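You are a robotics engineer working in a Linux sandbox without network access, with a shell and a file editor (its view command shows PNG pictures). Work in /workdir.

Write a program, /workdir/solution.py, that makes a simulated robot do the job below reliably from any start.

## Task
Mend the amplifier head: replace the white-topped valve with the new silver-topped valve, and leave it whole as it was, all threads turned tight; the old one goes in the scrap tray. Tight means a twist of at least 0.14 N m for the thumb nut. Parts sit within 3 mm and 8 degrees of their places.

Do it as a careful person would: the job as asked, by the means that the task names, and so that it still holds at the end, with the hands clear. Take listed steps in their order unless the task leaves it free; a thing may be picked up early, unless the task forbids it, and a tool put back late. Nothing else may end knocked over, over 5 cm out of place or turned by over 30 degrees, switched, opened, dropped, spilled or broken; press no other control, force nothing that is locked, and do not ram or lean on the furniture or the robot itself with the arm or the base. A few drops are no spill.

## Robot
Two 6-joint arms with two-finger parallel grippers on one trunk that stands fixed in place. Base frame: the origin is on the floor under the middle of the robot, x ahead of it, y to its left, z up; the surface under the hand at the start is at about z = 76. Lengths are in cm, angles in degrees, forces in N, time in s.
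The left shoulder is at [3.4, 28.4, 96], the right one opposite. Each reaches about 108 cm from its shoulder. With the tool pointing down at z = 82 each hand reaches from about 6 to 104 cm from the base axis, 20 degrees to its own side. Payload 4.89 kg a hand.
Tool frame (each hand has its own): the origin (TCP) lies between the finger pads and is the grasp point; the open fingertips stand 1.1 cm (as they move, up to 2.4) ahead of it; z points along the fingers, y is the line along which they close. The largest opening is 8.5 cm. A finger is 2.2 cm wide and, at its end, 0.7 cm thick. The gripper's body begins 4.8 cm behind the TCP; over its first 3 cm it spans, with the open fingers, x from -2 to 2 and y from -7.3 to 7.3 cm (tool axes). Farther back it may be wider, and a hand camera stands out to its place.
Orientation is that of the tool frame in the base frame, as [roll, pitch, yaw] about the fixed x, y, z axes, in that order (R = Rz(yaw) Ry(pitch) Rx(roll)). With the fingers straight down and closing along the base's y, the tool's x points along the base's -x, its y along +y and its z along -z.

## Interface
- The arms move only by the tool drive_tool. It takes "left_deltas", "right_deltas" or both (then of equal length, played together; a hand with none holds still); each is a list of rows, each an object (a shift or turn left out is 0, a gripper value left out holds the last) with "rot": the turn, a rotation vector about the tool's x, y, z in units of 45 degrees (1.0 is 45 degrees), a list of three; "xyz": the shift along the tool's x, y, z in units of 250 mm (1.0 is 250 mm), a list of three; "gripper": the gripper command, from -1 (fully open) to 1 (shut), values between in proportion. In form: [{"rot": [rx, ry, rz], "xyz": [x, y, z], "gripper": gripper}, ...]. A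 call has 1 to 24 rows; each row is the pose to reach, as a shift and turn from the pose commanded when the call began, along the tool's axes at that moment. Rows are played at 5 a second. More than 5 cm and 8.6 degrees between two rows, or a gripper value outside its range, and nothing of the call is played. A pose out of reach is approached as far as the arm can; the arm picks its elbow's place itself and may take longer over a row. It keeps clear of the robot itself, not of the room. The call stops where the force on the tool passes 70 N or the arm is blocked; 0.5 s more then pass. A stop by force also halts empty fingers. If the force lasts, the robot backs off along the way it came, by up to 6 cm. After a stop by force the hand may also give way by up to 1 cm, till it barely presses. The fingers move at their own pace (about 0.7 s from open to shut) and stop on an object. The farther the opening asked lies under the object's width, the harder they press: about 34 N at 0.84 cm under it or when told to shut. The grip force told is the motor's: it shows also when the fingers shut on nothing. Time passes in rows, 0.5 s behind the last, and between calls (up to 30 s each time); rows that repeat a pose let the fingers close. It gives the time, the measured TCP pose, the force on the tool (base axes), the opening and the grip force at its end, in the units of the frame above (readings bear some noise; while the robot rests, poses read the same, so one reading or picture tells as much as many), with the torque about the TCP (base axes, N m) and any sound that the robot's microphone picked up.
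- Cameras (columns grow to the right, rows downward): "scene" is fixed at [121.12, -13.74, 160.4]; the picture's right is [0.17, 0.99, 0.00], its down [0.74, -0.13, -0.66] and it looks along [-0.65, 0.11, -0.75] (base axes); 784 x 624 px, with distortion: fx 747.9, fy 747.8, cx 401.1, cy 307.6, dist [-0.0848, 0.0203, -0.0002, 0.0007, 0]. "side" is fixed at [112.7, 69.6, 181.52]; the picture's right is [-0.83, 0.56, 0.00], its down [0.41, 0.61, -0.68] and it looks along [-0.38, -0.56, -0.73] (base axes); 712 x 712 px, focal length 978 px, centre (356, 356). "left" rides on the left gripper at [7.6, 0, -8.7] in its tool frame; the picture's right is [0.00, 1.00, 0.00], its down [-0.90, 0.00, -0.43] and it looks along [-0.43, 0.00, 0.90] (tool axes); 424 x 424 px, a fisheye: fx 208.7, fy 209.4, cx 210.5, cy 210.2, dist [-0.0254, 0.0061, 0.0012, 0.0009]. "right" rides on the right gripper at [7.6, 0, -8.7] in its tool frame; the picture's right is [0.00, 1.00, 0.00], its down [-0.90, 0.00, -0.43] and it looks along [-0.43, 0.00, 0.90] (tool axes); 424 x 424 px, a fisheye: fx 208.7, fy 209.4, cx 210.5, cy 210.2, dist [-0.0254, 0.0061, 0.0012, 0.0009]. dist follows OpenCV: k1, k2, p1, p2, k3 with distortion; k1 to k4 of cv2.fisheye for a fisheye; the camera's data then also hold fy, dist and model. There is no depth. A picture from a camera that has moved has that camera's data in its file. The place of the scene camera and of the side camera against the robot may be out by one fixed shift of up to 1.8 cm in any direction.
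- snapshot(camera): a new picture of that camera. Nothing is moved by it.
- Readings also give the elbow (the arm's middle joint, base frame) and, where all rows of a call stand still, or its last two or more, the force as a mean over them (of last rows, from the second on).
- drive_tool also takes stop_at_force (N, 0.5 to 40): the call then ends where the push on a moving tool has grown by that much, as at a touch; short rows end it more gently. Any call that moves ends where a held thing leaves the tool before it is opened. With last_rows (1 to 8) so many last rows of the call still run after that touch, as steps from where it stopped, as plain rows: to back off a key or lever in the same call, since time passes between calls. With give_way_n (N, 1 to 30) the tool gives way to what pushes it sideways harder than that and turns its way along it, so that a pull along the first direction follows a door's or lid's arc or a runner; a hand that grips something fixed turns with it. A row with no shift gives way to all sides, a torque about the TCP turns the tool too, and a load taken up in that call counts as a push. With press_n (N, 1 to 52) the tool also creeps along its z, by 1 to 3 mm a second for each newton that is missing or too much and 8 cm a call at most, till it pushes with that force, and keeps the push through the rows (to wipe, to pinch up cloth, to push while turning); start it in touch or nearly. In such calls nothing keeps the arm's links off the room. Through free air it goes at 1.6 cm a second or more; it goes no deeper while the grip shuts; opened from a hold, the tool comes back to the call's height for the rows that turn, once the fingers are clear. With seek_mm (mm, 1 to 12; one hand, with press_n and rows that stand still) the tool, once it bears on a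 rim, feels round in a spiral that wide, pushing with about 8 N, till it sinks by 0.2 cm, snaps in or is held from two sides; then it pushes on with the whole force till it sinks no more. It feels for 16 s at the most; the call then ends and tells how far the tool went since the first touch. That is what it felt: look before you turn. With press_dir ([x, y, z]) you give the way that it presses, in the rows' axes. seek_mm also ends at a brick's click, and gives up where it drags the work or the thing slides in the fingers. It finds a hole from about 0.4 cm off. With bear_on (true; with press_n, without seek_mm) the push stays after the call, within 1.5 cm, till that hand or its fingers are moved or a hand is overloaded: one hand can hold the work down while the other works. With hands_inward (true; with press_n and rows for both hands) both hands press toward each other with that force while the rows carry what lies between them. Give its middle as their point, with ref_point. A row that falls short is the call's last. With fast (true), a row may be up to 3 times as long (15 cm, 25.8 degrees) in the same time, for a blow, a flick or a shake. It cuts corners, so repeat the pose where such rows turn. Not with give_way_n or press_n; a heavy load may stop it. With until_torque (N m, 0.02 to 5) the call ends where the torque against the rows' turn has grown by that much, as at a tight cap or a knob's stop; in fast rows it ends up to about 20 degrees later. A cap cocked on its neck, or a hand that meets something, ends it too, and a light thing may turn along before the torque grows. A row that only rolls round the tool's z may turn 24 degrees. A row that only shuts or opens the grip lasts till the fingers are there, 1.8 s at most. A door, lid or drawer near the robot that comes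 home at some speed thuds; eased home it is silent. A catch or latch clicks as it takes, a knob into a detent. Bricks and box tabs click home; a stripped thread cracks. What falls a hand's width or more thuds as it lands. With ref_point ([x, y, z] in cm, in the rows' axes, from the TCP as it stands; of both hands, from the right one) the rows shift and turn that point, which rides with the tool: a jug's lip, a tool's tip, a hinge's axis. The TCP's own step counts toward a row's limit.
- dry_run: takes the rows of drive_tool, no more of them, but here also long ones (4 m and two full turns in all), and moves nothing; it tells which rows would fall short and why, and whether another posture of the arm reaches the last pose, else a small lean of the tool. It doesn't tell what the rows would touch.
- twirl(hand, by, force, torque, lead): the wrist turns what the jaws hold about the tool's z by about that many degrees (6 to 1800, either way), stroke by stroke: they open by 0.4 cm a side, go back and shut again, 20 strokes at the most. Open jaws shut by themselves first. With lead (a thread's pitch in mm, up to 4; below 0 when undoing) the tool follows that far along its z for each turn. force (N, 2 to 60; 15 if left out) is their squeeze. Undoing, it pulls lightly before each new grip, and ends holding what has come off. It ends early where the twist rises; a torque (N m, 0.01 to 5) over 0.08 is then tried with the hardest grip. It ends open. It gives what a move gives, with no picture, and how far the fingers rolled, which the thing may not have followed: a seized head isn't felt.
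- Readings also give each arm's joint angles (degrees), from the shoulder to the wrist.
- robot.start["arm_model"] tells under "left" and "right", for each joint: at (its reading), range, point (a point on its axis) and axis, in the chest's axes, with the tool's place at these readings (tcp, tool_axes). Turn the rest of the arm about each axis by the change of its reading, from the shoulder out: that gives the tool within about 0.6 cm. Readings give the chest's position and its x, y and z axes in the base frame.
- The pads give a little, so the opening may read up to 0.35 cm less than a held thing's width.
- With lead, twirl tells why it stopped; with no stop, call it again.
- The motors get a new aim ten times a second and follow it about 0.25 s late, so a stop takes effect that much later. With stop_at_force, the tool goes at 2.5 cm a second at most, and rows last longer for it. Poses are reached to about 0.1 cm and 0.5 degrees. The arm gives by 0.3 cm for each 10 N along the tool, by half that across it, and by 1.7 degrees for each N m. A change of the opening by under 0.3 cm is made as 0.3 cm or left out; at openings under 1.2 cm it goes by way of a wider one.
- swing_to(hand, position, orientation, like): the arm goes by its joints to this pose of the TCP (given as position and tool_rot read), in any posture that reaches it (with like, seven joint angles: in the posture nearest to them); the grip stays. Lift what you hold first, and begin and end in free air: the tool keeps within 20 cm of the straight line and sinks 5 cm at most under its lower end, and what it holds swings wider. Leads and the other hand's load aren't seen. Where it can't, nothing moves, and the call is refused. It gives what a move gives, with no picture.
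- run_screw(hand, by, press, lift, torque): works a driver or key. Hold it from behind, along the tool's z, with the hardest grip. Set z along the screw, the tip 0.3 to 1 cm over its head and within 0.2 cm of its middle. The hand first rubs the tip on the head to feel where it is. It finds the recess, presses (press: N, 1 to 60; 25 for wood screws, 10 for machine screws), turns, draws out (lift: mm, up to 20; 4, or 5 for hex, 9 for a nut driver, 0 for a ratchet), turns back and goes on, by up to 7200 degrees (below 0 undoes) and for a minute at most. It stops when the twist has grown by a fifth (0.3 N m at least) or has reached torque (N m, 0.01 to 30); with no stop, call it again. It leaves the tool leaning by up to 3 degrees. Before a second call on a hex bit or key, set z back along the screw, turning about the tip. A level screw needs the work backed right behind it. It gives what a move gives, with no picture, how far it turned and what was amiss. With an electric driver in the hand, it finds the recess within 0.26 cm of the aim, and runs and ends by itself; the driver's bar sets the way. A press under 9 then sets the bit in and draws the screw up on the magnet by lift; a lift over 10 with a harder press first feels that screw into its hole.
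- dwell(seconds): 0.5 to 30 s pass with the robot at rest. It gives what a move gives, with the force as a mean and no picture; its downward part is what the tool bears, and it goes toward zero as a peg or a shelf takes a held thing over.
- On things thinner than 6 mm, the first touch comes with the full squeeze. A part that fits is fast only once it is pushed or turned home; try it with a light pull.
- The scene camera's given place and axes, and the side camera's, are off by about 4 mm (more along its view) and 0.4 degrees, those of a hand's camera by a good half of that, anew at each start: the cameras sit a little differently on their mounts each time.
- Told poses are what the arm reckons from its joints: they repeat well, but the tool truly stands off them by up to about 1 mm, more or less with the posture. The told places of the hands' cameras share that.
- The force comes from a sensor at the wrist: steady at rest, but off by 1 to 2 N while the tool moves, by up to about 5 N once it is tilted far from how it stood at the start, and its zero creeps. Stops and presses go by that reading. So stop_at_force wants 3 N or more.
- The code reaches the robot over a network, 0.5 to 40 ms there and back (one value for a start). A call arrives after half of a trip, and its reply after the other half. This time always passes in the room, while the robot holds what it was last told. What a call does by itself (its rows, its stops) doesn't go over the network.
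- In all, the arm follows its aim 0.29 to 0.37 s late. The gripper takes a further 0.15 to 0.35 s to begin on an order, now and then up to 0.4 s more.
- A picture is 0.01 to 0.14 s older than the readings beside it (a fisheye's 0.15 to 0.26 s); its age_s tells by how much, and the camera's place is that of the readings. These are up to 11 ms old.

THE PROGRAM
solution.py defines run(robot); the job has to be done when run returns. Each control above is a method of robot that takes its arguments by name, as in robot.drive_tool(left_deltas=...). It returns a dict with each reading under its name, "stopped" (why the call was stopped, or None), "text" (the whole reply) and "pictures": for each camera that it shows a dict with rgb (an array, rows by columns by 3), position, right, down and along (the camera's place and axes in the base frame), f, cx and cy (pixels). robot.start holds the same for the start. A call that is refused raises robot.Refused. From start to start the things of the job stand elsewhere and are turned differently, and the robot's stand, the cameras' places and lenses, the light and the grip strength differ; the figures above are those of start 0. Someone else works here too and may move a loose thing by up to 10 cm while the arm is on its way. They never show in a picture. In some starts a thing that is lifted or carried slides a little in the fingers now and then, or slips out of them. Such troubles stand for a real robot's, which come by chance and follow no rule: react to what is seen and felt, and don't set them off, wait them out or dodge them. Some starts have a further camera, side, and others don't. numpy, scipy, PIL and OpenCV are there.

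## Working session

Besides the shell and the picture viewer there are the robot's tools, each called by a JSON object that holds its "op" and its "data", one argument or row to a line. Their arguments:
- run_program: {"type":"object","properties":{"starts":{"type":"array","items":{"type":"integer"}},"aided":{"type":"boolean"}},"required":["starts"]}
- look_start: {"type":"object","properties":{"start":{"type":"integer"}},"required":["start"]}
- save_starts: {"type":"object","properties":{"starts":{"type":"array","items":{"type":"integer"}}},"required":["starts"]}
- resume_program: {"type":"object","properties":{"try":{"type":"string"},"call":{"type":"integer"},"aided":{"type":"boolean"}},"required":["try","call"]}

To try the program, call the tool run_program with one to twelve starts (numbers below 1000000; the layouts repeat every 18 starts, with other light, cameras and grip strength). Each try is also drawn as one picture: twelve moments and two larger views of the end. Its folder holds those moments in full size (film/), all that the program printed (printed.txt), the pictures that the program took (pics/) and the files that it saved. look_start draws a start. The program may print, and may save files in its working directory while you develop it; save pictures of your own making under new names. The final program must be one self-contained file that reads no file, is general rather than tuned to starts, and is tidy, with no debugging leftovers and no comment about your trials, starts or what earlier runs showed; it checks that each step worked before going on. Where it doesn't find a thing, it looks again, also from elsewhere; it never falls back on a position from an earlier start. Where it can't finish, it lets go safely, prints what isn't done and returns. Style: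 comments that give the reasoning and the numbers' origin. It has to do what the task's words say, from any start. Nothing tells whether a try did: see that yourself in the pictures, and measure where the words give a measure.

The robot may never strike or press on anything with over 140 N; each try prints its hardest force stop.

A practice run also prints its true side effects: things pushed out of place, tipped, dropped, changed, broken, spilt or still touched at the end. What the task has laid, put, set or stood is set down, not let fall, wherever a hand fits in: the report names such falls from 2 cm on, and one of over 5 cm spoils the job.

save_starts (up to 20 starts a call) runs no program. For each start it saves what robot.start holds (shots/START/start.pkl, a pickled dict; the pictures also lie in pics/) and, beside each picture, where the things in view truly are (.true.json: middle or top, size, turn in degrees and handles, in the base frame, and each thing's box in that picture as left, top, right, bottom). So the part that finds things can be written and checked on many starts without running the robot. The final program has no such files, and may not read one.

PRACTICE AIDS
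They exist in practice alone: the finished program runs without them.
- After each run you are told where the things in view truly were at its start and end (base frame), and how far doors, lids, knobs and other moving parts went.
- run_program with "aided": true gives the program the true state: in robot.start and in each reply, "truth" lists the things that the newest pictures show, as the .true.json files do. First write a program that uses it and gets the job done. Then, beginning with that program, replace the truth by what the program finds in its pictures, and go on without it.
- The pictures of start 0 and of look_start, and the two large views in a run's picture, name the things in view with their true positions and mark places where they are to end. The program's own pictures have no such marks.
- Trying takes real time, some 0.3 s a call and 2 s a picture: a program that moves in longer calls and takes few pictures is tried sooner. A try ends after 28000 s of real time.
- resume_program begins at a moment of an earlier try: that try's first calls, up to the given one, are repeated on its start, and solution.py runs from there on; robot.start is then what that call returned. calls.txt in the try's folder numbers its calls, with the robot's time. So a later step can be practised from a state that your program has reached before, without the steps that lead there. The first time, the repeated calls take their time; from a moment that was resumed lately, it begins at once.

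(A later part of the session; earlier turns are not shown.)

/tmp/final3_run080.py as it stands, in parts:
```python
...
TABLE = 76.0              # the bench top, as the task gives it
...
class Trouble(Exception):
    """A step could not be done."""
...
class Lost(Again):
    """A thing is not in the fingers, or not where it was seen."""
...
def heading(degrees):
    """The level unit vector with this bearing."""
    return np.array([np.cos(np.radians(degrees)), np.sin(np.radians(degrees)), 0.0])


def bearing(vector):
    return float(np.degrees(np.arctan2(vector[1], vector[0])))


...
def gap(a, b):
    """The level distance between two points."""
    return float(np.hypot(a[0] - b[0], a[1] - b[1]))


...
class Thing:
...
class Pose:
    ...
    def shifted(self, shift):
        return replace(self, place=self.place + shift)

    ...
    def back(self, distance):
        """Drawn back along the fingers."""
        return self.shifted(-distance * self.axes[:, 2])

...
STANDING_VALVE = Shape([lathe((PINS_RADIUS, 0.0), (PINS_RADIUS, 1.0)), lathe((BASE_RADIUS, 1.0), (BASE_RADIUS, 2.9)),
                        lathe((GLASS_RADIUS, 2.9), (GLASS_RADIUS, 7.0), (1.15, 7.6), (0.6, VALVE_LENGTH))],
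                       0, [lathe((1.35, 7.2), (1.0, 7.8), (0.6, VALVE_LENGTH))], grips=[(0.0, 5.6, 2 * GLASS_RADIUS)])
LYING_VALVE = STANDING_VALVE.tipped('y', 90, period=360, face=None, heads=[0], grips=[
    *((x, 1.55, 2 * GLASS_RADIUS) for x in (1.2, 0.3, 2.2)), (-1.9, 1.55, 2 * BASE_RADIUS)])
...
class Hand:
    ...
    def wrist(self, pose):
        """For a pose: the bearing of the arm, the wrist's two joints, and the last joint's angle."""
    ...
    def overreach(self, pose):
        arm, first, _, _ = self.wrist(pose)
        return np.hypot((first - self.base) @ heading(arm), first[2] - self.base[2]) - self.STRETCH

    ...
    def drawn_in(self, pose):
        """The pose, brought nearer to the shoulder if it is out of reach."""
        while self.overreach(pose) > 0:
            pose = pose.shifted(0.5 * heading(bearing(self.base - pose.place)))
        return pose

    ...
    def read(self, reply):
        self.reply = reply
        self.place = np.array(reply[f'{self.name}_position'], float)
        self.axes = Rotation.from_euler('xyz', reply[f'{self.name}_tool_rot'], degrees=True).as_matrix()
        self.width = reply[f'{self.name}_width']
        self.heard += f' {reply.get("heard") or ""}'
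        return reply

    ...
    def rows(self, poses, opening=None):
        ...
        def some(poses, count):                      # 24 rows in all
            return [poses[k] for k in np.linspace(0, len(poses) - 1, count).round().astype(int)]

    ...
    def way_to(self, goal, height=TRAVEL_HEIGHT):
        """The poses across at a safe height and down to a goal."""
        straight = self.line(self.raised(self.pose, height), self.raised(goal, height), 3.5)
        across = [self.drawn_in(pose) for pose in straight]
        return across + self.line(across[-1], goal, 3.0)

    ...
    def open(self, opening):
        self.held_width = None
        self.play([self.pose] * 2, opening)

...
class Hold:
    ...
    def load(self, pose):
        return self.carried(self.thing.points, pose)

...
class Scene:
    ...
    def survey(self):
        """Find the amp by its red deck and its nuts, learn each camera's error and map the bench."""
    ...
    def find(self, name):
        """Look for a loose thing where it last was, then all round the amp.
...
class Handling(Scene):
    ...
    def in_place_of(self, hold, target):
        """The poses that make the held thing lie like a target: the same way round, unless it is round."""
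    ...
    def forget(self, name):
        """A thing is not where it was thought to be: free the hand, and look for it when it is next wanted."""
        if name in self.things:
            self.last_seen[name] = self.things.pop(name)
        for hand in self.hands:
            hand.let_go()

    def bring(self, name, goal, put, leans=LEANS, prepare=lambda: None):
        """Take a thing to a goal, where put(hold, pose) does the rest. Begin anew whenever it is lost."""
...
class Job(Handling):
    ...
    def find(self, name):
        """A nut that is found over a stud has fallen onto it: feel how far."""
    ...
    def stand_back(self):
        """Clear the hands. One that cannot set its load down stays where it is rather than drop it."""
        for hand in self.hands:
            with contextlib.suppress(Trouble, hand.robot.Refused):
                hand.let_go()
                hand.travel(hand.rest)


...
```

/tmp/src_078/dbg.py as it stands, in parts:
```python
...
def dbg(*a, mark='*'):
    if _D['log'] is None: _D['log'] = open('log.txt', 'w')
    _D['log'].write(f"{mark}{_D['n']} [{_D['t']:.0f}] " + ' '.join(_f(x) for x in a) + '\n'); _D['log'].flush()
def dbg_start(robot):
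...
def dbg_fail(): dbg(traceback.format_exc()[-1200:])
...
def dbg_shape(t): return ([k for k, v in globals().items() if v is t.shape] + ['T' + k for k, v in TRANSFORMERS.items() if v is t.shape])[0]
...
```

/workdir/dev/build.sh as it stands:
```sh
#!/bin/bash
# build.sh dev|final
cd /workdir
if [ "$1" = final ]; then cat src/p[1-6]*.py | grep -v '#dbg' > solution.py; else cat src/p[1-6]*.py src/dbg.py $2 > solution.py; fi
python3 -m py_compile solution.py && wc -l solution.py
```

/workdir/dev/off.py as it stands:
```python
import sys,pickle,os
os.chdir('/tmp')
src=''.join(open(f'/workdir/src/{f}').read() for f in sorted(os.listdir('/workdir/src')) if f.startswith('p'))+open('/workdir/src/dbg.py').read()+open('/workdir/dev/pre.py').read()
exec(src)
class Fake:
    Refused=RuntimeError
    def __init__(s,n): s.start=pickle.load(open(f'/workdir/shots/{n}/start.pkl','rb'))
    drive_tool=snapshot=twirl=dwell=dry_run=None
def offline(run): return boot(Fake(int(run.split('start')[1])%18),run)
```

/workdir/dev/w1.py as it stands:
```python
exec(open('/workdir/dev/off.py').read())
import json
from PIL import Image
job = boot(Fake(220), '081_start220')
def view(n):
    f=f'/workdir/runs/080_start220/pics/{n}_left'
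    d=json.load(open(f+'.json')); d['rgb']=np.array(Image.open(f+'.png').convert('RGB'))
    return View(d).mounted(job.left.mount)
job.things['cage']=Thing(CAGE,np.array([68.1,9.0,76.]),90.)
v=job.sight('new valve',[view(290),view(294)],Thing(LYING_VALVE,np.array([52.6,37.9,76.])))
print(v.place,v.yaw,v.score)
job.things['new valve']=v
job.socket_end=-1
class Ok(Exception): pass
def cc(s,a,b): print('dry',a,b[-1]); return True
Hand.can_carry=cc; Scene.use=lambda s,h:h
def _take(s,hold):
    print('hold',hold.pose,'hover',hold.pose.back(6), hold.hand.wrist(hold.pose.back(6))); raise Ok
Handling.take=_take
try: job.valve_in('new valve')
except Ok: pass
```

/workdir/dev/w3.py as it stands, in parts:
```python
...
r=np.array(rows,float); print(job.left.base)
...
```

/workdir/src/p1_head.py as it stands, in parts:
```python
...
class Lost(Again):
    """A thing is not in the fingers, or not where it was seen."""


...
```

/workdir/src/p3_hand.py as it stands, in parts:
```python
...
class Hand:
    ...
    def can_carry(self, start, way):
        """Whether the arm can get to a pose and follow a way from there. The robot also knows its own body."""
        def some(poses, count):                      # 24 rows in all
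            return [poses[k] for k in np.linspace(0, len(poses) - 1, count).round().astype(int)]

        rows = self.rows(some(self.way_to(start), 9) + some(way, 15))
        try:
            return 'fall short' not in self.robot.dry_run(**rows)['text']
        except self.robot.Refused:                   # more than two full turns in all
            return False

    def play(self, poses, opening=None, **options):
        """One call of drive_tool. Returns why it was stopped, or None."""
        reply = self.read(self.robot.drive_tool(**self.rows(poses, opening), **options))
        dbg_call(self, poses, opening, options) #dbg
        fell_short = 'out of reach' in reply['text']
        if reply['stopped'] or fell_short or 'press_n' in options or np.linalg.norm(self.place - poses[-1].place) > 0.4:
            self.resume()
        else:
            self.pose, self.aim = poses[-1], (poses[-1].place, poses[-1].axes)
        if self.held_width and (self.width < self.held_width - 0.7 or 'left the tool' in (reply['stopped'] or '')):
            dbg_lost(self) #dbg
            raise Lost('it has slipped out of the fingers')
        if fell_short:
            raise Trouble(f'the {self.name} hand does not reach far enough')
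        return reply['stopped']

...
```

View /tmp/body.png

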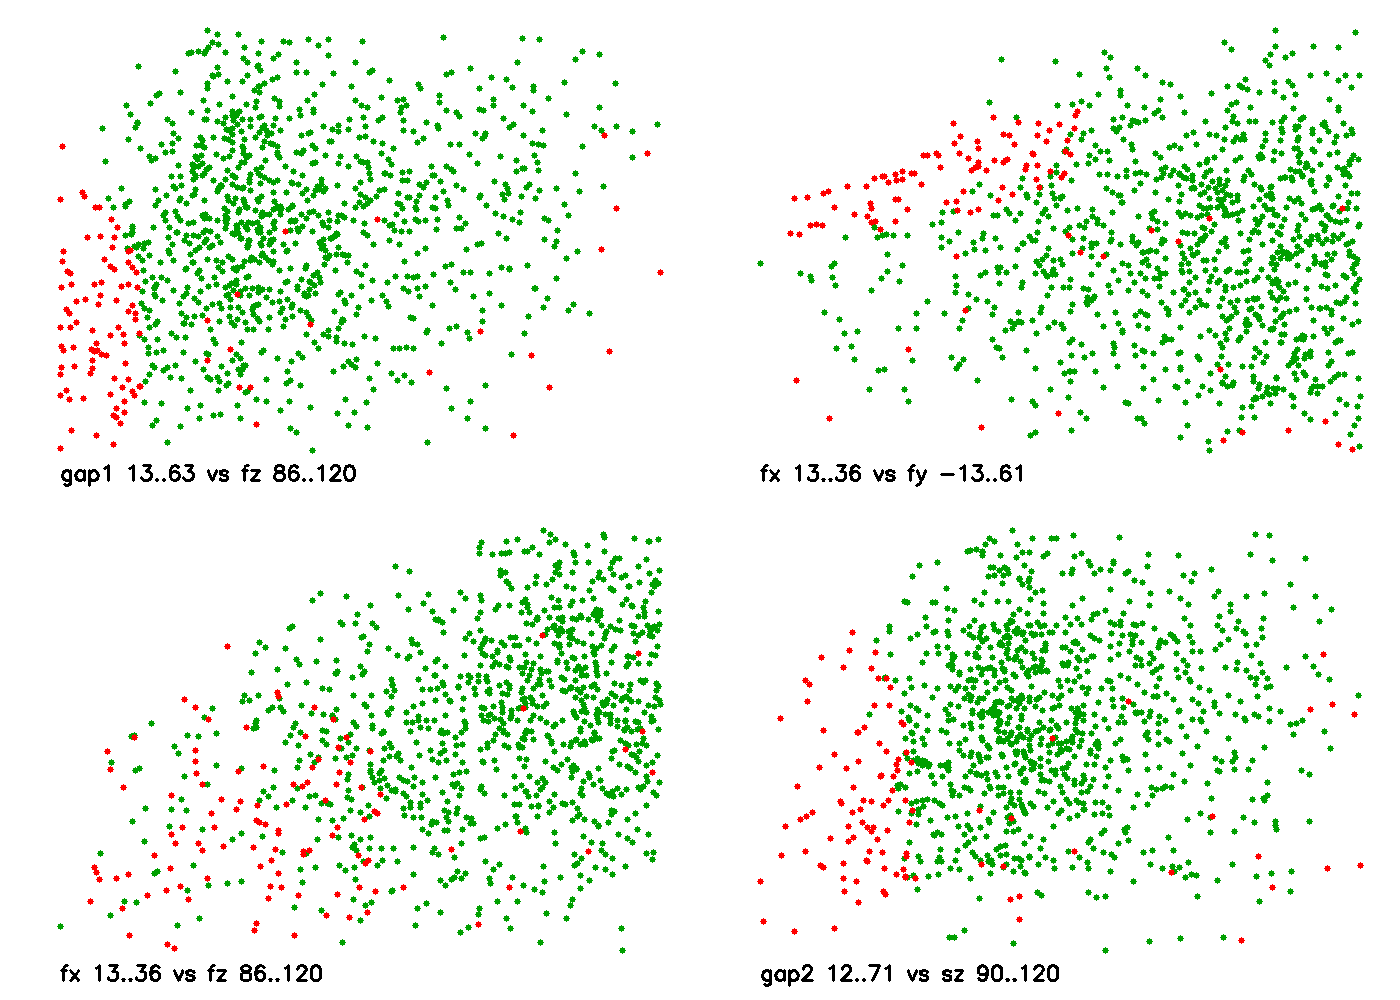

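```bash
cd /workdir; cat >> dev/w3.py <<'E'
print('max gap1 of near fails', sorted(r[(r[:,0]==1)&(r[:,1]<24),1])[-6:])
for row,(name,p,y,l,t) in zip(r,d):
    if row[0] and row[1]>20.5: print(name,p,round(y),l,row[1:8],round(row[9]),t[22:150])
E
python3 dev/w3.py; cat src/p3*.py | sed -n 40,110p; grep -n "def bring" -A45 src/p5*.py; grep -n "def plan" -A14 src/p5*.py
```

```text
Counter({'ok': 1005, "the arm would meet the robot's body": 105, 'the arm would meet the other arm': 6})
[ 6.02 41.99 95.99]
max gap1 of near fails [19.619662194779128, 19.656717390263356, 19.727753572009682, 19.88657931877852, 19.90515049972222, 19.96350935931436]
left [49.29 -4.14 89.55] -118 45 [ 61.5   70.7   35.16 -12.17 110.08  41.31 106.67] -61 hort: row 14, 15, 16, 17, 18, 19, 20 (row 14: the arm would meet the other arm; short by 1.0 cm and 3.0 degrees; another posture
right [54.82 -6.35 87.38] 146 60 [47.81 56.78 30.6   1.   95.76 37.41 99.48] 116 short: row 18, 19, 20 (row 18: the arm would meet the robot's body; short by 1.3 cm and 7.0 degrees; no clear posture reaches th
left [54.35 -8.28 78.76] -149 45 [58.42 68.05 33.24 -9.7  94.18 39.71 95.87] -104 hort: row 12, 13, 14, 15, 16, 17, 18, 19, 20 (row 12: the arm would meet the other arm; short by 1.2 cm and 4.0 degrees; another
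left [41.18 34.22 87.82] -125 60 [25.5  33.92 20.43 20.95 96.68 29.08 99.92] -112 hort: row 17, 18, 19, 20 (row 17: the arm would meet the robot's body; short by 1.2 cm and 6.0 degrees; another posture of the a
right [ 43.7  -47.86  81.56] 100 60 [28.12 36.95 30.19 27.64 91.27 39.89 93.66] 106 short: row 16, 17, 18, 19, 20 (row 16: the arm would meet the robot's body; short by 2.3 cm and 4.0 degrees; no clear posture re
right [ 41.42 -42.57  84.  ] 110 60 [25.49 34.07 24.75 24.72 93.46 34.22 96.1 ] 108 short: row 16, 17, 18, 19, 20 (row 16: the arm would meet the robot's body; short by 1.1 cm and 4.0 degrees; another posture of 
right [46.03 10.17 82.41] 160 60 [53.45 62.65 21.4  -9.18 91.26 26.31 94.51] 112 short: row 17, 18, 19, 20 (row 17: the arm would meet the robot's body; short by 1.6 cm and 7.0 degrees; no clear posture reache
left [38.77 -2.85 83.48] -162 60 [43.66 52.77 14.24 -0.89 92.42 18.8  95.58] -111 hort: row 17, 18, 19, 20 (row 17: the arm would meet the robot's body; short by 1.8 cm and 7.0 degrees; no clear posture reaches
left [48.81 -5.42 84.6 ] -154 60 [52.03 61.34 24.35 -6.7  93.85 29.92 96.7 ] -109 hort: row 17, 18, 19, 20 (row 17: the arm would meet the robot's body; short by 1.6 cm and 6.0 degrees; no clear posture reaches
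right [40.   10.92 78.67] 166 60 [50.54 59.66 15.53 -7.62 87.37 19.68 90.77] 113 short: row 17, 18, 19, 20 (row 17: the arm would meet the robot's body; short by 4.0 cm and 7.0 degrees; no clear posture reache
right [ 44.92 -36.58  81.74] 117 60 [29.   37.84 26.09 21.08 91.28 35.25 93.84] 107 short: row 16, 17, 18, 19, 20 (row 16: the arm would meet the robot's body; short by 0.9 cm and 4.0 degrees; no clear posture re
left [ 57.51 -11.31  89.94] -169 45 [ 57.76  66.38  34.67  -8.16 102.36  40.71 107.05] -132 hort: row 14, 15, 16, 17, 18, 19, 20 (row 14: the arm would meet the other arm; short by 3.0 cm and 11.0 degrees; another postur
left [50.25 -6.1  93.8 ] -137 45 [ 57.99  67.74  31.46 -10.12 111.59  37.79 110.91] -84 hort: row 15, 16, 17, 18, 19, 20 (row 15: the arm would meet the other arm; short by 1.1 cm and 4.0 degrees; another posture of 
left [52.83 -2.14 83.95] -123 60 [ 62.51  71.28  35.71 -13.02 100.51  41.55  96.05] -59 hort: row 13, 14, 15, 16, 17, 18, 19 (row 13: the arm would meet the other arm; short by 1.6 cm and 6.0 degrees; another posture
left [42.91  7.22 95.47] -151 60 [ 39.41  48.55  18.58   4.63 104.79  24.55 107.57] -109 hort: row 19, 20 (row 19: the arm would meet the robot's body; short by 1.4 cm and 6.0 degrees; no clear posture reaches the las
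right [ 42.36 -44.86  83.87] 103 60 [27.33 36.26 27.94 25.68 94.34 37.72 95.97] 101 short: row 16, 17, 18, 19, 20 (row 16: the arm would meet the robot's body; short by 0.7 cm and 2.0 degrees; no clear posture re
left [42.65 20.24 84.92] -133 60 [33.88 43.22 20.76 11.49 96.32 28.3  97.02] -95 hort: row 18, 19, 20 (row 18: the arm would meet the robot's body; short by 2.5 cm and 1.0 degrees; no clear posture reaches the
left [46.05 50.72 92.93] -92 60 [ 31.85  41.07  35.31  29.47 103.84  45.23 105.03] -98 hort: row 16, 17 (row 16: the arm would meet the robot's body; short by 0.5 cm and 2.0 degrees; no clear posture reaches the las
left [47.22 40.56 80.18] -116 60 [29.45 37.85 29.01 23.58 88.3  38.   92.28] -117 hort: row 15, 16, 17, 18, 19, 20 (row 15: the arm would meet the robot's body; short by 1.1 cm and 6.0 degrees; another posture 
left [54.54 -8.17 95.27] -148 60 [ 58.98  68.61  30.75 -11.55 105.66  36.8  107.37] -101 hort: row 13, 14, 15, 16, 17, 18, 19, 20 (row 13: the arm would meet the other arm; short by 1.7 cm and 6.0 degrees; no clear po
right [ 41.86 -38.36  87.25] 110 60 [27.94 37.01 25.23 21.72 98.76 34.73 99.35] 94 short: row 18, 19, 20 (row 18: the arm would meet the robot's body; short by 2.4 cm and 1.0 degrees; no clear posture reaches th

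    # From robot.start['arm_model']: upper arm plus forearm less a little, as a straight elbow
    # follows badly; the wrist's three links; the last joint's range less a little.
    STRETCH, WRIST_ASIDE, WRIST_LINK, WRIST_TO_TCP, ROLL_RANGE = 80.7, 13.4, 10.0, 24.2, 165.0
    CROSSING = 20.0       # how far past the robot's middle it may work: 25 cm short of the resting hand

    def __init__(self, robot, name):
        self.robot, self.name = robot, name
        self.side = 1 if name == 'left' else -1
        self.base = np.add(robot.start['chest position'], robot.start['arm_model'][name]['point'][0])
        self.rest = Pose(np.array([48.0, 45.0 * self.side, TABLE + 34]))        # out of the other's way
        self.mount = np.zeros(6)      # its camera's error
        self.studs = None             # the right and the left nut's top, as this arm reckons them
        self.held_width = None
        self.heard = ''               # all sounds so far
        self.read(robot.start)
        self.resume()

    @property
    def stud(self):
        """Where the stud on this hand's side comes out of the cage."""
        return at_height(self.studs[int(self.side > 0)], CAGE_TOP)

    # ---- what the arm can do

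    def wrist(self, pose):
        """For a pose: the bearing of the arm, the wrist's two joints, and the last joint's angle."""
        axes = pose.axes
        second = pose.place - self.WRIST_TO_TCP * axes[:, 2]
        aside = np.arcsin(min(1.0, self.WRIST_ASIDE / gap(second, self.base)))
        arm = bearing(second - self.base) + self.side * np.degrees(aside)
        link = np.cross(axes[:, 2], heading(arm + 90))
        link /= np.linalg.norm(link)
        roll = pose.yaw - arm
        roll += wrap(bearing(-link @ axes) - roll)
        return arm, second - self.WRIST_LINK * link, second, roll

    def overreach(self, pose):
        arm, first, _, _ = self.wrist(pose)
        return np.hypot((first - self.base) @ heading(arm), first[2] - self.base[2]) - self.STRETCH

    def reaches(self, pose, spare=0.0):
        _, first, second, roll = self.wrist(pose)
        return (self.overreach(pose) < -spare and abs(roll) < self.ROLL_RANGE - 5 * spare
                and max(-self.side * pose.place[1], -self.side * second[1]) < self.CROSSING - spare
                and first[2] > TABLE + 10)           # the joint's housing stays off the bench

    def unwound(self, pose):
        """The same pose, with the yaw that lies within the wrist's range."""
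        arm = self.wrist(pose)[0]
        return replace(pose, yaw=arm + wrap(pose.yaw - arm))

    def drawn_in(self, pose):
        """The pose, brought nearer to the shoulder if it is out of reach."""
        while self.overreach(pose) > 0:
            pose = pose.shifted(0.5 * heading(bearing(self.base - pose.place)))
        return pose

    def balls(self, pose, opening):
        """Centres and radii of balls that fill gripper and wrist at a pose."""
        balls = gripper_balls(opening)
        _, first, second, _ = self.wrist(pose)
        return np.vstack([first, second, pose.place + balls[:, :3] @ pose.axes.T]), np.r_[7.0, 7.0, balls[:, 3]]

    # ---- readings

    def read(self, reply):
        self.reply = reply
        self.place = np.array(reply[f'{self.name}_position'], float)
        self.axes = Rotation.from_euler('xyz', reply[f'{self.name}_tool_rot'], degrees=True).as_matrix()
        self.width = reply[f'{self.name}_width']
230:    def bring(self, name, goal, put, leans=LEANS, prepare=lambda: None):
231-        """Take a thing to a goal, where put(hold, pose) does the rest. Begin anew whenever it is lost."""
232-        self.misses = 0
233-        for _ in range(24):
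234-            try:
235-                if name not in self.things:
236-                    self.find(name)
237-                prepare()
238-                if self.misses > 1 and self.nudge(name):
239-                    continue
240-                if self.misses > 4:
241-                    raise Stuck(f'the {name} is not to be gripped')
242-                if move := self.plan(self.holds(name, self.things[name], leans), goal):
243-                    hold = self.take(move[0])
244-                    self.carry(hold, move[1])
245-                    return put(hold, move[1])
246-                if not self.rearrange(name, goal, leans):
247-                    raise Stuck(f'the {name} lies where the fingers do not fit')
248-            except Again as trouble:
249-                dbg('again', name, trouble) #dbg
250-                if isinstance(trouble, Lost):
251-                    self.forget(name)
252-        raise Stuck(f'the {name} could not be put in its place')
253-
254-    def rearrange(self, name, goal, leans):
255-        """No hold leads to the goal: right the thing, or lay it where the next hold can be had."""
256-        thing, room = self.things[name], self.room(name)
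257-        heads = thing.shape.heads
258-        finer = None if thing.shape.period else range(0, 360, 15)        # a round thing may be taken from any side
259-
260-        def handy(laid):
261-            holds = self.holds(name, laid, [SLANT] if heads else leans, heads, spare=1.5)
262-            return any(self.off_clutter(hold.hand, hold.pose, hold.opening, room) and (heads or goal(hold))
263-                       for hold in holds)
264-
265-        for cramped in (False, True):
266-            righted = self.on_bench(thing.place, tipped=-2 * SLANT, cramped=cramped)
267-            handier = self.on_bench(thing.place, suits=handy, cramped=cramped)
268-            move = (heads and self.plan(self.holds(name, thing, [SLANT], heads), righted)
269-                    or self.plan(self.holds(name, thing, (*LEANS, SLANT, *FINE_LEANS), finer), handier))
270-            if move:
271-                self.shift(self.take(move[0]), move[1])
272-                return True
273-        return self.slide_holder_from(name) or self.lift_cage_from(name) or self.nudge(name)
274-
275-    def lift_cage_from(self, name):
89:    def plan(self, holds, goal):
90-        """The first of the holds that leads to the goal, with the pose there; None if none does."""
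91-        for hold in holds:
92-            ways = (way + [pose] for pose in goal(hold) if (way := self.route(hold, hold.pose, pose, 0.3)))
93-            for way in itertools.islice(ways, 4):
94-                if self.use(hold.hand).can_carry(hold.pose, way):
95-                    return hold, way[-1]
96-                dbg('dry run says no', hold.name, hold.hand.name, hold.pose.place, hold.pose.yaw, hold.pose.lean, way[-1].place, way[-1].yaw, way[-1].lean, _D['dry']) #dbg
97-        return None
98-
99-    def roomiest(self, hold, poses):
100-        """Those of the poses that the hand can work at, the roomiest and least turned first."""
101-        rated = sorted(((self.leeway(hold, pose), pose) for pose in poses),
102-                       key=lambda pair: (-pair[0], abs(pair[1].yaw - hold.pose.yaw)))
103-        return [pose for leeway, pose in rated if leeway > 0.15]
```

```bash
cd /workdir; cp -r src /tmp/src_final3; python3 - <<'E'
import glob,re
def sub(pat, old, new):
    f=glob.glob(f'src/{pat}*.py')[0]; s=open(f).read(); assert s.count(old)==1,(old,s.count(old)); open(f,'w').write(s.replace(old,new))
sub('p3','''    CROSSING = 20.0       # how far past the robot's middle it may work: 25 cm short of the resting hand
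''','''    CROSSING = 20.0       # how far past the robot's middle it may work: 25 cm short of the resting hand
    FOLDED = 20.5         # the wrist meets the arm's own base 20 cm from its axis, as dry_run tells
''')
sub('p3','''                and max(-self.side * pose.place[1], -self.side * second[1]) < self.CROSSING - spare
''','''                and max(-self.side * pose.place[1], -self.side * second[1]) < self.CROSSING - spare
                and gap(first, self.base) > self.FOLDED + spare
''')
sub('p3','''        """The pose, brought nearer to the shoulder if it is out of reach."""
        while self.overreach(pose) > 0:
            pose = pose.shifted(0.5 * heading(bearing(self.base - pose.place)))
''','''        """The pose, brought nearer to the shoulder if it is too far off, or farther off if it is too near."""
        while self.overreach(pose) > 0:
            pose = pose.shifted(0.5 * heading(bearing(self.base - pose.place)))
        while gap(self.wrist(pose)[1], self.base) < self.FOLDED:
            pose = pose.shifted(0.5 * heading(bearing(pose.place - self.base)))
''')
sub('p3','''        rows = self.rows(some(self.way_to(start), 9) + some(way, 15))
''','''        rows = self.rows(some(self.way_to(self.drawn_in(start.back(5))), 8) + [start] + some(way, 15))
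''')
sub('p3','''            raise Trouble(f'the {self.name} hand does not reach far enough')''','''            raise Lost(f'the {self.name} hand does not get there')''')
sub('p1','''    """A thing is not in the fingers, or not where it was seen."""''','''    """A thing is not in the fingers, not where it was seen, or not to be reached as was planned."""''')
for f in glob.glob('src/p*.py'):
    s=open(f).read(); open(f,'w').write(s.replace('drawn_in','in_reach'))
E
sed -i 's/^try: job.valve_in.*/try: job.valve_in("new valve")/' dev/w1.py; python3 dev/w1.py; grep -n "in_reach" src/p*.py | cut -c1-170
python3 - <<'E'
import glob,json
for n in range(18):
    try:
        t=json.load(open(f'/workdir/shots/{n}/pics/000_scene.true.json'))
        t=t if isinstance(t,list) else t.get('things',t)
        print(n,[x.get('centre') for x in t if x['name'].startswith('valve cage')])
    except Exception as e: print(n,e)
E
```

```text
[52.73 38.13 76.  ] 164.21881065517664 0.7476479411125183
dry Pose(place=array([53.48, 37.92, 78.67]), yaw=164.21881065517667, lean=45.0) Pose(place=array([52.74, 38.54, 79.22]), yaw=-75.78118934482333, lean=-45.0)
hold Pose(place=array([53.48, 37.92, 78.67]), yaw=164.21881065517667, lean=45.0) hover Pose(place=array([49.4 , 39.07, 82.92]), yaw=164.21881065517667, lean=45.0) (33.484330013970975, array([25.94, 39.1 , 94.56]), array([ 32.93,  43.72, 100.03]), 140.6110113726222)
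src/p3_hand.py:94:    def in_reach(self, pose):
src/p3_hand.py:151:        rows = self.rows(some(self.way_to(self.in_reach(start.back(5))), 8) + [start] + some(way, 15))
src/p3_hand.py:196:        return self.in_reach(pose.at(max(pose.place[2], height)))
src/p3_hand.py:201:        across = [self.in_reach(pose) for pose in straight]
src/p3_hand.py:246:        self.move(self.in_reach(self.pose.back(3)))
src/p4_scene.py:74:        hand.travel(hand.in_reach(replace(pose, yaw=arm + np.clip(wrap(yaw - arm), -150, 150))))
src/p4_scene.py:146:                hand.travel(hand.in_reach(replace(over, yaw=hand.wrist(over)[0] + turned)), height=over.place[2])
src/p5_handling.py:160:        hand.travel(hand.in_reach(hover))
src/p5_handling.py:163:        hand.move(hand.in_reach(hold.pose.back(5)), hold.opening)
0 [[73.5, 0.0, 85.0]]
1 [[83.5, 5.0, 85.0]]
2 [[78.5, -5.0, 85.0]]
3 [[68.5, -5.0, 85.0]]
4 [[53.5, 0.0, 85.0]]
5 [[73.5, 0.0, 85.0]]
6 [[63.5, 0.0, 85.0]]
7 [[63.5, 0.0, 85.0]]
8 [[78.5, -5.0, 85.0]]
9 [[78.5, -5.0, 85.0]]
10 [[78.5, 5.0, 85.0]]
11 [[83.5, -5.0, 85.0]]
12 [[68.5, 10.0, 85.0]]
13 [[68.5, 5.0, 85.0]]
14 [[83.5, 0.0, 85.0]]
15 [[73.5, -5.0, 85.0]]
16 [[73.5, -5.0, 85.0]]
17 [[63.5, -5.0, 85.0]]
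```

```bash
cd /workdir; cat > dev/w4.py <<'E'

def run(robot):
    dbg_start(robot)
    job = Job(robot)
    rng = np.random.default_rng(int(robot.start['pictures']['left']['rgb'].sum()))
    try:
        job.survey(); job.find('new valve')
        spot = np.array([rng.uniform(43, 54), rng.uniform(34, 44), TABLE]); yaw = rng.uniform(130, 230)
        if rng.random() < 0.3: spot, yaw = np.array([52.7, 38.1, TABLE]), 164.0
        print('lay at', spot, yaw)
        job.bring('new valve', lambda hold: job.in_place_of(hold, Thing(LYING_VALVE, spot, yaw)), job.set_down)
        job.forget('new valve')
        dbg('STEP stand it')
        job.bring('new valve', lambda hold: job.in_place_of(hold, Thing(STANDING_VALVE, np.array([58.0, 33.0, TABLE]))), job.set_down)
        print('done', dbg_shape(job.find('new valve')))
    except Exception as e:
        dbg_fail(); print('FAIL', repr(e))
    job.stand_back()
E
dev/build.sh dev dev/w4.py
```

```text
1848 solution.py
```

{"op": "run_program", "data": {
  "starts": [4,22,40,58,76,94,112,130,148,166],
  "aided": true
}}

```text
start 4: the program ran to its end; ended at 262 s after 152 calls; force stops 0; side effects: none; picture: runs/084_start4/film.png
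truly, at the start (base frame, cm): valve cage middle [53.5, 0.0, 85.0], turned -90.0 degrees; silver-topped valve middle [53.5, 2.2, 84.2], turned -90.0 degrees; silver-topped valve middle [58.0, 30.4, 77.6], turned -127.0 degrees; thumb nut middle [53.5, 5.4, 89.5], turned -90.0 degrees; thumb nut middle [53.5, -5.4, 89.5], turned -90.0 degrees; white-topped valve middle [53.5, -2.2, 84.2], turned -90.0 degrees; scrap top [48.2, -28.1, 76.4], turned -63.0 degrees; valve holder middle [54.0, 23.5, 77.0], turned -90.0 degrees; amp head middle [52.8, 0.0, 83.1], turned -90.0 degrees; scrap tray middle [48.2, -28.1, 77.4], turned -63.0 degrees; cross screwdriver middle [70.0, -26.0, 77.5], turned -82.0 degrees; buffing cloth middle [75.3, 37.8, 76.3], its own corners [[64.6, 47.5, 76.3], [65.4, 27.8, 76.3], [85.3, 28.5, 76.3], [84.5, 48.2, 76.3]], 100% lying open
truly, at the end (base frame, cm): valve cage middle [53.5, 0.0, 85.0], turned -90.0 degrees; silver-topped valve middle [53.5, 2.2, 84.2], turned -90.0 degrees; silver-topped valve middle [57.9, 32.9, 80.0], turned -29.0 degrees; thumb nut middle [53.5, 5.4, 89.5], turned -90.0 degrees; thumb nut middle [53.5, -5.4, 89.5], turned -90.0 degrees; white-topped valve middle [53.5, -2.2, 84.2], turned -90.0 degrees; scrap top [48.2, -28.1, 76.4], turned -63.0 degrees; scrap tray middle [48.2, -28.1, 77.4], turned -63.0 degrees; valve holder middle [54.0, 23.5, 77.0], turned -90.0 degrees; guitar pick middle [68.1, 60.8, 76.1], turned 60.0 degrees; buffing cloth middle [75.3, 37.8, 76.3], its own corners [[64.6, 47.5, 76.3], [65.4, 27.8, 76.3], [85.3, 28.5, 76.3], [84.5, 48.2, 76.3]], 100% lying open; cross screwdriver middle [70.0, -26.0, 77.5], turned -82.0 degrees
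lay at [50.87 37.68 76.  ] 144.49413922978542
done STANDING_VALVE

start 22: the program ran to its end; ended at 244 s after 150 calls; force stops 0; side effects: none; picture: runs/084_start22/film.png
truly, at the start (base frame, cm): valve cage middle [53.5, 0.0, 85.0], turned -90.0 degrees; silver-topped valve middle [53.5, 2.2, 84.2], turned -90.0 degrees; silver-topped valve middle [58.0, 30.4, 77.6], turned -127.0 degrees; thumb nut middle [53.5, 5.4, 89.5], turned -90.0 degrees; thumb nut middle [53.5, -5.4, 89.5], turned -90.0 degrees; white-topped valve middle [53.5, -2.2, 84.2], turned -90.0 degrees; scrap top [48.2, -28.1, 76.4], turned -63.0 degrees; valve holder middle [54.0, 23.5, 77.0], turned -90.0 degrees; scrap tray middle [48.2, -28.1, 77.4], turned -63.0 degrees; amp head middle [52.8, 0.0, 83.1], turned -90.0 degrees; cross screwdriver middle [70.0, -26.0, 77.5], turned -82.0 degrees
truly, at the end (base frame, cm): valve cage middle [53.5, 0.0, 85.0], turned -90.0 degrees; silver-topped valve middle [53.5, 2.2, 84.2], turned -90.0 degrees; silver-topped valve middle [58.0, 32.9, 80.0], turned 76.0 degrees; thumb nut middle [53.5, 5.4, 89.5], turned -90.0 degrees; thumb nut middle [53.5, -5.4, 89.5], turned -90.0 degrees; white-topped valve middle [53.5, -2.2, 84.2], turned -90.0 degrees; scrap top [48.2, -28.1, 76.4], turned -63.0 degrees; scrap tray middle [48.2, -28.1, 77.4], turned -63.0 degrees; valve holder middle [54.0, 23.5, 77.0], turned -90.0 degrees; guitar pick middle [68.1, 60.8, 76.1], turned 60.0 degrees; buffing cloth middle [75.3, 37.8, 76.3], its own corners [[64.6, 47.4, 76.3], [65.4, 27.8, 76.3], [85.3, 28.5, 76.3], [84.5, 48.2, 76.3]], 100% lying open; cross screwdriver middle [70.0, -26.0, 77.5], turned -82.0 degrees
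lay at [50.36 35.51 76.  ] 207.4993645225252
done STANDING_VALVE

start 40: the program ran to its end; ended at 287 s after 170 calls; force stops 0; side effects: none; picture: runs/084_start40/film.png
truly, at the start (base frame, cm): valve cage middle [53.5, 0.0, 85.0], turned -90.0 degrees; silver-topped valve middle [53.5, 2.2, 84.2], turned -90.0 degrees; silver-topped valve middle [58.0, 30.4, 77.6], turned -127.0 degrees; thumb nut middle [53.5, 5.4, 89.5], turned -90.0 degrees; thumb nut middle [53.5, -5.4, 89.5], turned -90.0 degrees; white-topped valve middle [53.5, -2.2, 84.2], turned -90.0 degrees; scrap top [48.2, -28.1, 76.4], turned -63.0 degrees; valve holder middle [54.0, 23.5, 77.0], turned -90.0 degrees; amp head middle [52.8, 0.0, 83.1], turned -90.0 degrees; scrap tray middle [48.2, -28.1, 77.4], turned -63.0 degrees; cross screwdriver middle [70.0, -26.0, 77.5], turned -82.0 degrees
truly, at the end (base frame, cm): valve cage middle [53.5, 0.0, 85.0], turned -90.0 degrees; silver-topped valve middle [53.5, 2.2, 84.2], turned -90.0 degrees; silver-topped valve middle [57.9, 32.9, 80.0], turned 50.0 degrees; thumb nut middle [53.5, 5.4, 89.5], turned -90.0 degrees; thumb nut middle [53.5, -5.4, 89.5], turned -90.0 degrees; white-topped valve middle [53.5, -2.2, 84.2], turned -90.0 degrees; scrap top [48.2, -28.1, 76.4], turned -63.0 degrees; scrap tray middle [48.2, -28.1, 77.4], turned -63.0 degrees; valve holder middle [54.0, 23.5, 77.0], turned -90.0 degrees; guitar pick middle [68.1, 60.8, 76.1], turned 60.0 degrees; buffing cloth middle [75.3, 37.8, 76.3], its own corners [[64.6, 47.4, 76.3], [65.4, 27.8, 76.3], [85.3, 28.5, 76.3], [84.5, 48.2, 76.3]], 100% lying open; cross screwdriver middle [70.0, -26.0, 77.5], turned -82.0 degrees
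lay at [48.43 41.25 76.  ] 201.04420497015298
done STANDING_VALVE

start 58: the program ran to its end; ended at 283 s after 171 calls; force stops 0; side effects: none; picture: runs/084_start58/film.png
truly, at the start (base frame, cm): valve cage middle [53.5, 0.0, 85.0], turned -90.0 degrees; silver-topped valve middle [53.5, 2.2, 84.2], turned -90.0 degrees; silver-topped valve middle [58.0, 30.4, 77.6], turned -127.0 degrees; thumb nut middle [53.5, 5.4, 89.5], turned -90.0 degrees; thumb nut middle [53.5, -5.4, 89.5], turned -90.0 degrees; white-topped valve middle [53.5, -2.2, 84.2], turned -90.0 degrees; scrap top [48.2, -28.1, 76.4], turned -63.0 degrees; valve holder middle [54.0, 23.5, 77.0], turned -90.0 degrees; scrap tray middle [48.2, -28.1, 77.4], turned -63.0 degrees; amp head middle [52.8, 0.0, 83.1], turned -90.0 degrees; cross screwdriver middle [70.0, -26.0, 77.5], turned -82.0 degrees; buffing cloth middle [75.3, 37.8, 76.3], its own corners [[64.6, 47.4, 76.3], [65.4, 27.8, 76.3], [85.3, 28.5, 76.3], [84.5, 48.2, 76.3]], 100% lying open; flat screwdriver middle [75.5, -26.0, 77.5], turned -86.0 degrees; rosewood blank middle [82.0, 10.0, 76.3], turned -87.0 degrees; sanding block middle [72.0, -3.0, 77.3], turned -20.0 degrees
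truly, at the end (base frame, cm): valve cage middle [53.5, 0.0, 85.0], turned -90.0 degrees; silver-topped valve middle [53.5, 2.2, 84.2], turned -90.0 degrees; silver-topped valve middle [57.7, 33.0, 80.0], turned -79.0 degrees; thumb nut middle [53.5, 5.4, 89.5], turned -90.0 degrees; thumb nut middle [53.5, -5.4, 89.5], turned -90.0 degrees; white-topped valve middle [53.5, -2.2, 84.2], turned -90.0 degrees; scrap top [48.2, -28.1, 76.4], turned -63.0 degrees; scrap tray middle [48.2, -28.1, 77.4], turned -63.0 degrees; valve holder middle [54.0, 23.5, 77.0], turned -90.0 degrees; guitar pick middle [68.1, 60.8, 76.1], turned 60.0 degrees; buffing cloth middle [75.3, 37.8, 76.3], its own corners [[64.6, 47.4, 76.3], [65.4, 27.8, 76.3], [85.3, 28.5, 76.3], [84.5, 48.2, 76.3]], 100% lying open; cross screwdriver middle [70.0, -26.0, 77.5], turned -82.0 degrees
lay at [46.58 35.22 76.  ] 147.54229573048633
done STANDING_VALVE

start 76: the program ran to its end; ended at 280 s after 166 calls; force stops 0; side effects: none; picture: runs/084_start76/film.png
truly, at the start (base frame, cm): valve cage middle [53.5, 0.0, 85.0], turned -90.0 degrees; silver-topped valve middle [53.5, 2.2, 84.2], turned -90.0 degrees; silver-topped valve middle [58.0, 30.4, 77.6], turned -127.0 degrees; thumb nut middle [53.5, 5.4, 89.5], turned -90.0 degrees; thumb nut middle [53.5, -5.4, 89.5], turned -90.0 degrees; white-topped valve middle [53.5, -2.2, 84.2], turned -90.0 degrees; scrap top [48.2, -28.1, 76.4], turned -63.0 degrees; valve holder middle [54.0, 23.5, 77.0], turned -90.0 degrees; scrap tray middle [48.2, -28.1, 77.4], turned -63.0 degrees; cross screwdriver middle [70.0, -26.0, 77.5], turned -82.0 degrees; flat screwdriver middle [75.5, -26.0, 77.5], turned -86.0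 degrees; amp head middle [52.8, 0.0, 83.1], turned -90.0 degrees; buffing cloth middle [75.3, 37.8, 76.3], its own corners [[64.6, 47.4, 76.3], [65.4, 27.8, 76.3], [85.3, 28.5, 76.3], [84.5, 48.2, 76.3]], 100% lying open; pliers middle [83.8, -28.0, 76.8], turned 85.0 degrees; sanding block middle [72.0, -3.0, 77.3], turned -20.0 degrees
truly, at the end (base frame, cm): valve cage middle [53.5, 0.0, 85.0], turned -90.0 degrees; silver-topped valve middle [53.5, 2.2, 84.2], turned -90.0 degrees; silver-topped valve middle [57.9, 33.0, 80.0], turned 87.0 degrees; thumb nut middle [53.5, 5.4, 89.5], turned -90.0 degrees; thumb nut middle [53.5, -5.4, 89.5], turned -90.0 degrees; white-topped valve middle [53.5, -2.2, 84.2], turned -90.0 degrees; scrap top [48.2, -28.1, 76.4], turned -63.0 degrees; scrap tray middle [48.2, -28.1, 77.4], turned -63.0 degrees; valve holder middle [54.0, 23.5, 77.0], turned -90.0 degrees; guitar pick middle [68.1, 60.8, 76.1], turned 60.0 degrees; buffing cloth middle [75.3, 37.8, 76.3], its own corners [[64.6, 47.4, 76.3], [65.4, 27.8, 76.3], [85.3, 28.5, 76.3], [84.5, 48.2, 76.3]], 100% lying open; cross screwdriver middle [70.0, -26.0, 77.5], turned -82.0 degrees
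lay at [52.7 38.1 76. ] 164.0
done STANDING_VALVE

start 94: the program ran to its end; ended at 278 s after 166 calls; force stops 0; side effects: none; picture: runs/084_start94/film.png
truly, at the start (base frame, cm): valve cage middle [53.5, 0.0, 85.0], turned -90.0 degrees; silver-topped valve middle [53.5, 2.2, 84.2], turned -90.0 degrees; silver-topped valve middle [58.0, 30.4, 77.6], turned -127.0 degrees; thumb nut middle [53.5, 5.4, 89.5], turned -90.0 degrees; thumb nut middle [53.5, -5.4, 89.5], turned -90.0 degrees; white-topped valve middle [53.5, -2.2, 84.2], turned -90.0 degrees; scrap top [48.2, -28.1, 76.4], turned -63.0 degrees; scrap tray middle [48.2, -28.1, 77.4], turned -63.0 degrees; valve holder middle [54.0, 23.5, 77.0], turned -90.0 degrees; amp head middle [52.8, 0.0, 83.1], turned -90.0 degrees; cross screwdriver middle [70.0, -26.0, 77.5], turned -82.0 degrees; flat screwdriver middle [75.5, -26.0, 77.5], turned -86.0 degrees; sanding block middle [72.0, -3.0, 77.3], turned -20.0 degrees; rosewood blank middle [82.0, 10.0, 76.3], turned -87.0 degrees
truly, at the end (base frame, cm): valve cage middle [53.5, 0.0, 85.0], turned -90.0 degrees; silver-topped valve middle [53.5, 2.2, 84.2], turned -90.0 degrees; silver-topped valve middle [57.8, 33.0, 80.0], turned -79.0 degrees; thumb nut middle [53.5, 5.4, 89.5], turned -90.0 degrees; thumb nut middle [53.5, -5.4, 89.5], turned -90.0 degrees; white-topped valve middle [53.5, -2.2, 84.2], turned -90.0 degrees; scrap top [48.2, -28.1, 76.4], turned -63.0 degrees; scrap tray middle [48.2, -28.1, 77.4], turned -63.0 degrees; valve holder middle [54.0, 23.5, 77.0], turned -90.0 degrees; guitar pick middle [68.1, 60.8, 76.1], turned 60.0 degrees; buffing cloth middle [75.3, 37.8, 76.3], its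 own corners [[64.6, 47.4, 76.3], [65.4, 27.8, 76.3], [85.3, 28.5, 76.3], [84.5, 48.2, 76.3]], 100% lying open; cross screwdriver middle [70.0, -26.0, 77.5], turned -82.0 degrees
lay at [52.7 38.1 76. ] 164.0
done STANDING_VALVE

start 112: the program ran to its end; ended at 244 s after 150 calls; force stops 0; side effects: none; picture: runs/084_start112/film.png
truly, at the start (base frame, cm): valve cage middle [53.5, 0.0, 85.0], turned -90.0 degrees; silver-topped valve middle [53.5, 2.2, 84.2], turned -90.0 degrees; silver-topped valve middle [58.0, 30.4, 77.6], turned -127.0 degrees; thumb nut middle [53.5, 5.4, 89.5], turned -90.0 degrees; thumb nut middle [53.5, -5.4, 89.5], turned -90.0 degrees; white-topped valve middle [53.5, -2.2, 84.2], turned -90.0 degrees; scrap top [48.2, -28.1, 76.4], turned -63.0 degrees; valve holder middle [54.0, 23.5, 77.0], turned -90.0 degrees; amp head middle [52.8, 0.0, 83.1], turned -90.0 degrees; cross screwdriver middle [70.0, -26.0, 77.5], turned -82.0 degrees; scrap tray middle [48.2, -28.1, 77.4], turned -63.0 degrees; flat screwdriver middle [75.5, -26.0, 77.5], turned -86.0 degrees; sanding block middle [72.0, -3.0, 77.3], turned -20.0 degrees
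truly, at the end (base frame, cm): valve cage middle [53.5, 0.0, 85.0], turned -90.0 degrees; silver-topped valve middle [53.5, 2.2, 84.2], turned -90.0 degrees; silver-topped valve middle [57.9, 32.9, 80.0], turned 76.0 degrees; thumb nut middle [53.5, 5.4, 89.5], turned -90.0 degrees; thumb nut middle [53.5, -5.4, 89.5], turned -90.0 degrees; white-topped valve middle [53.5, -2.2, 84.2], turned -90.0 degrees; scrap top [48.2, -28.1, 76.4], turned -63.0 degrees; scrap tray middle [48.2, -28.1, 77.4], turned -63.0 degrees; valve holder middle [54.0, 23.5, 77.0], turned -90.0 degrees; guitar pick middle [68.1, 60.8, 76.1], turned 60.0 degrees; buffing cloth middle [75.3, 37.8, 76.3], its own corners [[64.6, 47.4, 76.3], [65.4, 27.8, 76.3], [85.3, 28.5, 76.3], [84.5, 48.2, 76.3]], 100% lying open; cross screwdriver middle [70.0, -26.0, 77.5], turned -82.0 degrees
lay at [45.77 34.27 76.  ] 209.63381113169163
done STANDING_VALVE

start 130: the program ran to its end; ended at 262 s after 152 calls; force stops 0; side effects: none; picture: runs/084_start130/film.png
truly, at the start (base frame, cm): valve cage middle [53.5, 0.0, 85.0], turned -90.0 degrees; silver-topped valve middle [53.5, 2.2, 84.2], turned -90.0 degrees; silver-topped valve middle [58.0, 30.4, 77.6], turned -127.0 degrees; thumb nut middle [53.5, 5.4, 89.5], turned -90.0 degrees; thumb nut middle [53.5, -5.4, 89.5], turned -90.0 degrees; white-topped valve middle [53.5, -2.2, 84.2], turned -90.0 degrees; scrap top [48.2, -28.1, 76.4], turned -63.0 degrees; valve holder middle [54.0, 23.5, 77.0], turned -90.0 degrees; amp head middle [52.8, 0.0, 83.1], turned -90.0 degrees; scrap tray middle [48.2, -28.1, 77.4], turned -63.0 degrees; cross screwdriver middle [70.0, -26.0, 77.5], turned -82.0 degrees
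truly, at the end (base frame, cm): valve cage middle [53.5, 0.0, 85.0], turned -90.0 degrees; silver-topped valve middle [53.5, 2.2, 84.2], turned -90.0 degrees; silver-topped valve middle [58.0, 33.0, 80.0], turned -38.0 degrees; thumb nut middle [53.5, 5.4, 89.5], turned -90.0 degrees; thumb nut middle [53.5, -5.4, 89.5], turned -90.0 degrees; white-topped valve middle [53.5, -2.2, 84.2], turned -90.0 degrees; scrap top [48.2, -28.1, 76.4], turned -63.0 degrees; scrap tray middle [48.2, -28.1, 77.4], turned -63.0 degrees; valve holder middle [54.0, 23.5, 77.0], turned -90.0 degrees; guitar pick middle [68.1, 60.8, 76.1], turned 60.0 degrees; buffing cloth middle [75.3, 37.8, 76.3], its own corners [[64.6, 47.5, 76.3], [65.4, 27.8, 76.3], [85.3, 28.5, 76.3], [84.5, 48.2, 76.3]], 100% lying open; cross screwdriver middle [70.0, -26.0, 77.5], turned -82.0 degrees
lay at [52.7 38.1 76. ] 164.0
done STANDING_VALVE

start 148: the program ran to its end; ended at 264 s after 152 calls; force stops 0; side effects: none; picture: runs/084_start148/film.png
truly, at the start (base frame, cm): valve cage middle [53.5, 0.0, 85.0], turned -90.0 degrees; silver-topped valve middle [53.5, 2.2, 84.2], turned -90.0 degrees; silver-topped valve middle [58.0, 30.4, 77.6], turned -127.0 degrees; thumb nut middle [53.5, 5.4, 89.5], turned -90.0 degrees; thumb nut middle [53.5, -5.4, 89.5], turned -90.0 degrees; white-topped valve middle [53.5, -2.2, 84.2], turned -90.0 degrees; scrap top [48.2, -28.1, 76.4], turned -63.0 degrees; buffing cloth middle [75.3, 37.8, 76.3], its own corners [[64.6, 47.5, 76.3], [65.4, 27.8, 76.3], [85.3, 28.5, 76.3], [84.5, 48.2, 76.3]], 100% lying open; valve holder middle [54.0, 23.5, 77.0], turned -90.0 degrees; amp head middle [52.8, 0.0, 83.1], turned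 -90.0 degrees; scrap tray middle [48.2, -28.1, 77.4], turned -63.0 degrees; cross screwdriver middle [70.0, -26.0, 77.5], turned -82.0 degrees; guitar pick middle [68.1, 60.8, 76.1], turned 60.0 degrees; flat screwdriver middle [75.5, -26.0, 77.5], turned -86.0 degrees; sanding block middle [72.0, -3.0, 77.3], turned -20.0 degrees
truly, at the end (base frame, cm): valve cage middle [53.5, 0.0, 85.0], turned -90.0 degrees; silver-topped valve middle [53.5, 2.2, 84.2], turned -90.0 degrees; silver-topped valve middle [58.1, 32.9, 80.0], turned 41.0 degrees; thumb nut middle [53.5, 5.4, 89.5], turned -90.0 degrees; thumb nut middle [53.5, -5.4, 89.5], turned -90.0 degrees; white-topped valve middle [53.5, -2.2, 84.2], turned -90.0 degrees; scrap top [48.2, -28.1, 76.4], turned -63.0 degrees; scrap tray middle [48.2, -28.1, 77.4], turned -63.0 degrees; valve holder middle [54.0, 23.5, 77.0], turned -90.0 degrees; guitar pick middle [68.1, 60.8, 76.1], turned 60.0 degrees; buffing cloth middle [75.3, 37.8, 76.3], its own corners [[64.6, 47.5, 76.3], [65.4, 27.8, 76.3], [85.3, 28.5, 76.3], [84.5, 48.2, 76.3]], 100% lying open; cross screwdriver middle [70.0, -26.0, 77.5], turned -82.0 degrees
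lay at [52.7 38.1 76. ] 164.0
done STANDING_VALVE

start 166: the program ran to its end; ended at 322 s after 198 calls; force stops 0; side effects: none; picture: runs/084_start166/film.png
truly, at the start (base frame, cm): valve cage middle [53.5, 0.0, 85.0], turned -90.0 degrees; silver-topped valve middle [53.5, 2.2, 84.2], turned -90.0 degrees; silver-topped valve middle [58.0, 30.4, 77.6], turned -127.0 degrees; thumb nut middle [53.5, 5.4, 89.5], turned -90.0 degrees; thumb nut middle [53.5, -5.4, 89.5], turned -90.0 degrees; white-topped valve middle [53.5, -2.2, 84.2], turned -90.0 degrees; scrap top [48.2, -28.1, 76.4], turned -63.0 degrees; valve holder middle [54.0, 23.5, 77.0], turned -90.0 degrees; amp head middle [52.8, 0.0, 83.1], turned -90.0 degrees; scrap tray middle [48.2, -28.1, 77.4], turned -63.0 degrees; cross screwdriver middle [70.0, -26.0, 77.5], turned -82.0 degrees
truly, at the end (base frame, cm): valve cage middle [53.5, 0.0, 85.0], turned -90.0 degrees; silver-topped valve middle [53.5, 2.2, 84.2], turned -90.0 degrees; silver-topped valve middle [58.1, 33.0, 80.0], turned -28.0 degrees; thumb nut middle [53.5, 5.4, 89.5], turned -90.0 degrees; thumb nut middle [53.5, -5.4, 89.5], turned -90.0 degrees; white-topped valve middle [53.5, -2.2, 84.2], turned -90.0 degrees; scrap top [48.2, -28.1, 76.4], turned -63.0 degrees; scrap tray middle [48.2, -28.1, 77.4], turned -63.0 degrees; valve holder middle [54.0, 23.5, 77.0], turned -90.0 degrees; guitar pick middle [68.1, 60.8, 76.1], turned 60.0 degrees; buffing cloth middle [75.3, 37.8, 76.3], its own corners [[64.6, 47.4, 76.3], [65.4, 27.8, 76.3], [85.3, 28.5, 76.3], [84.5, 48.2, 76.3]], 100% lying open; cross screwdriver middle [70.0, -26.0, 77.5], turned -82.0 degrees
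lay at [44.16 35.31 76.  ] 161.31701306556624
done STANDING_VALVE
```

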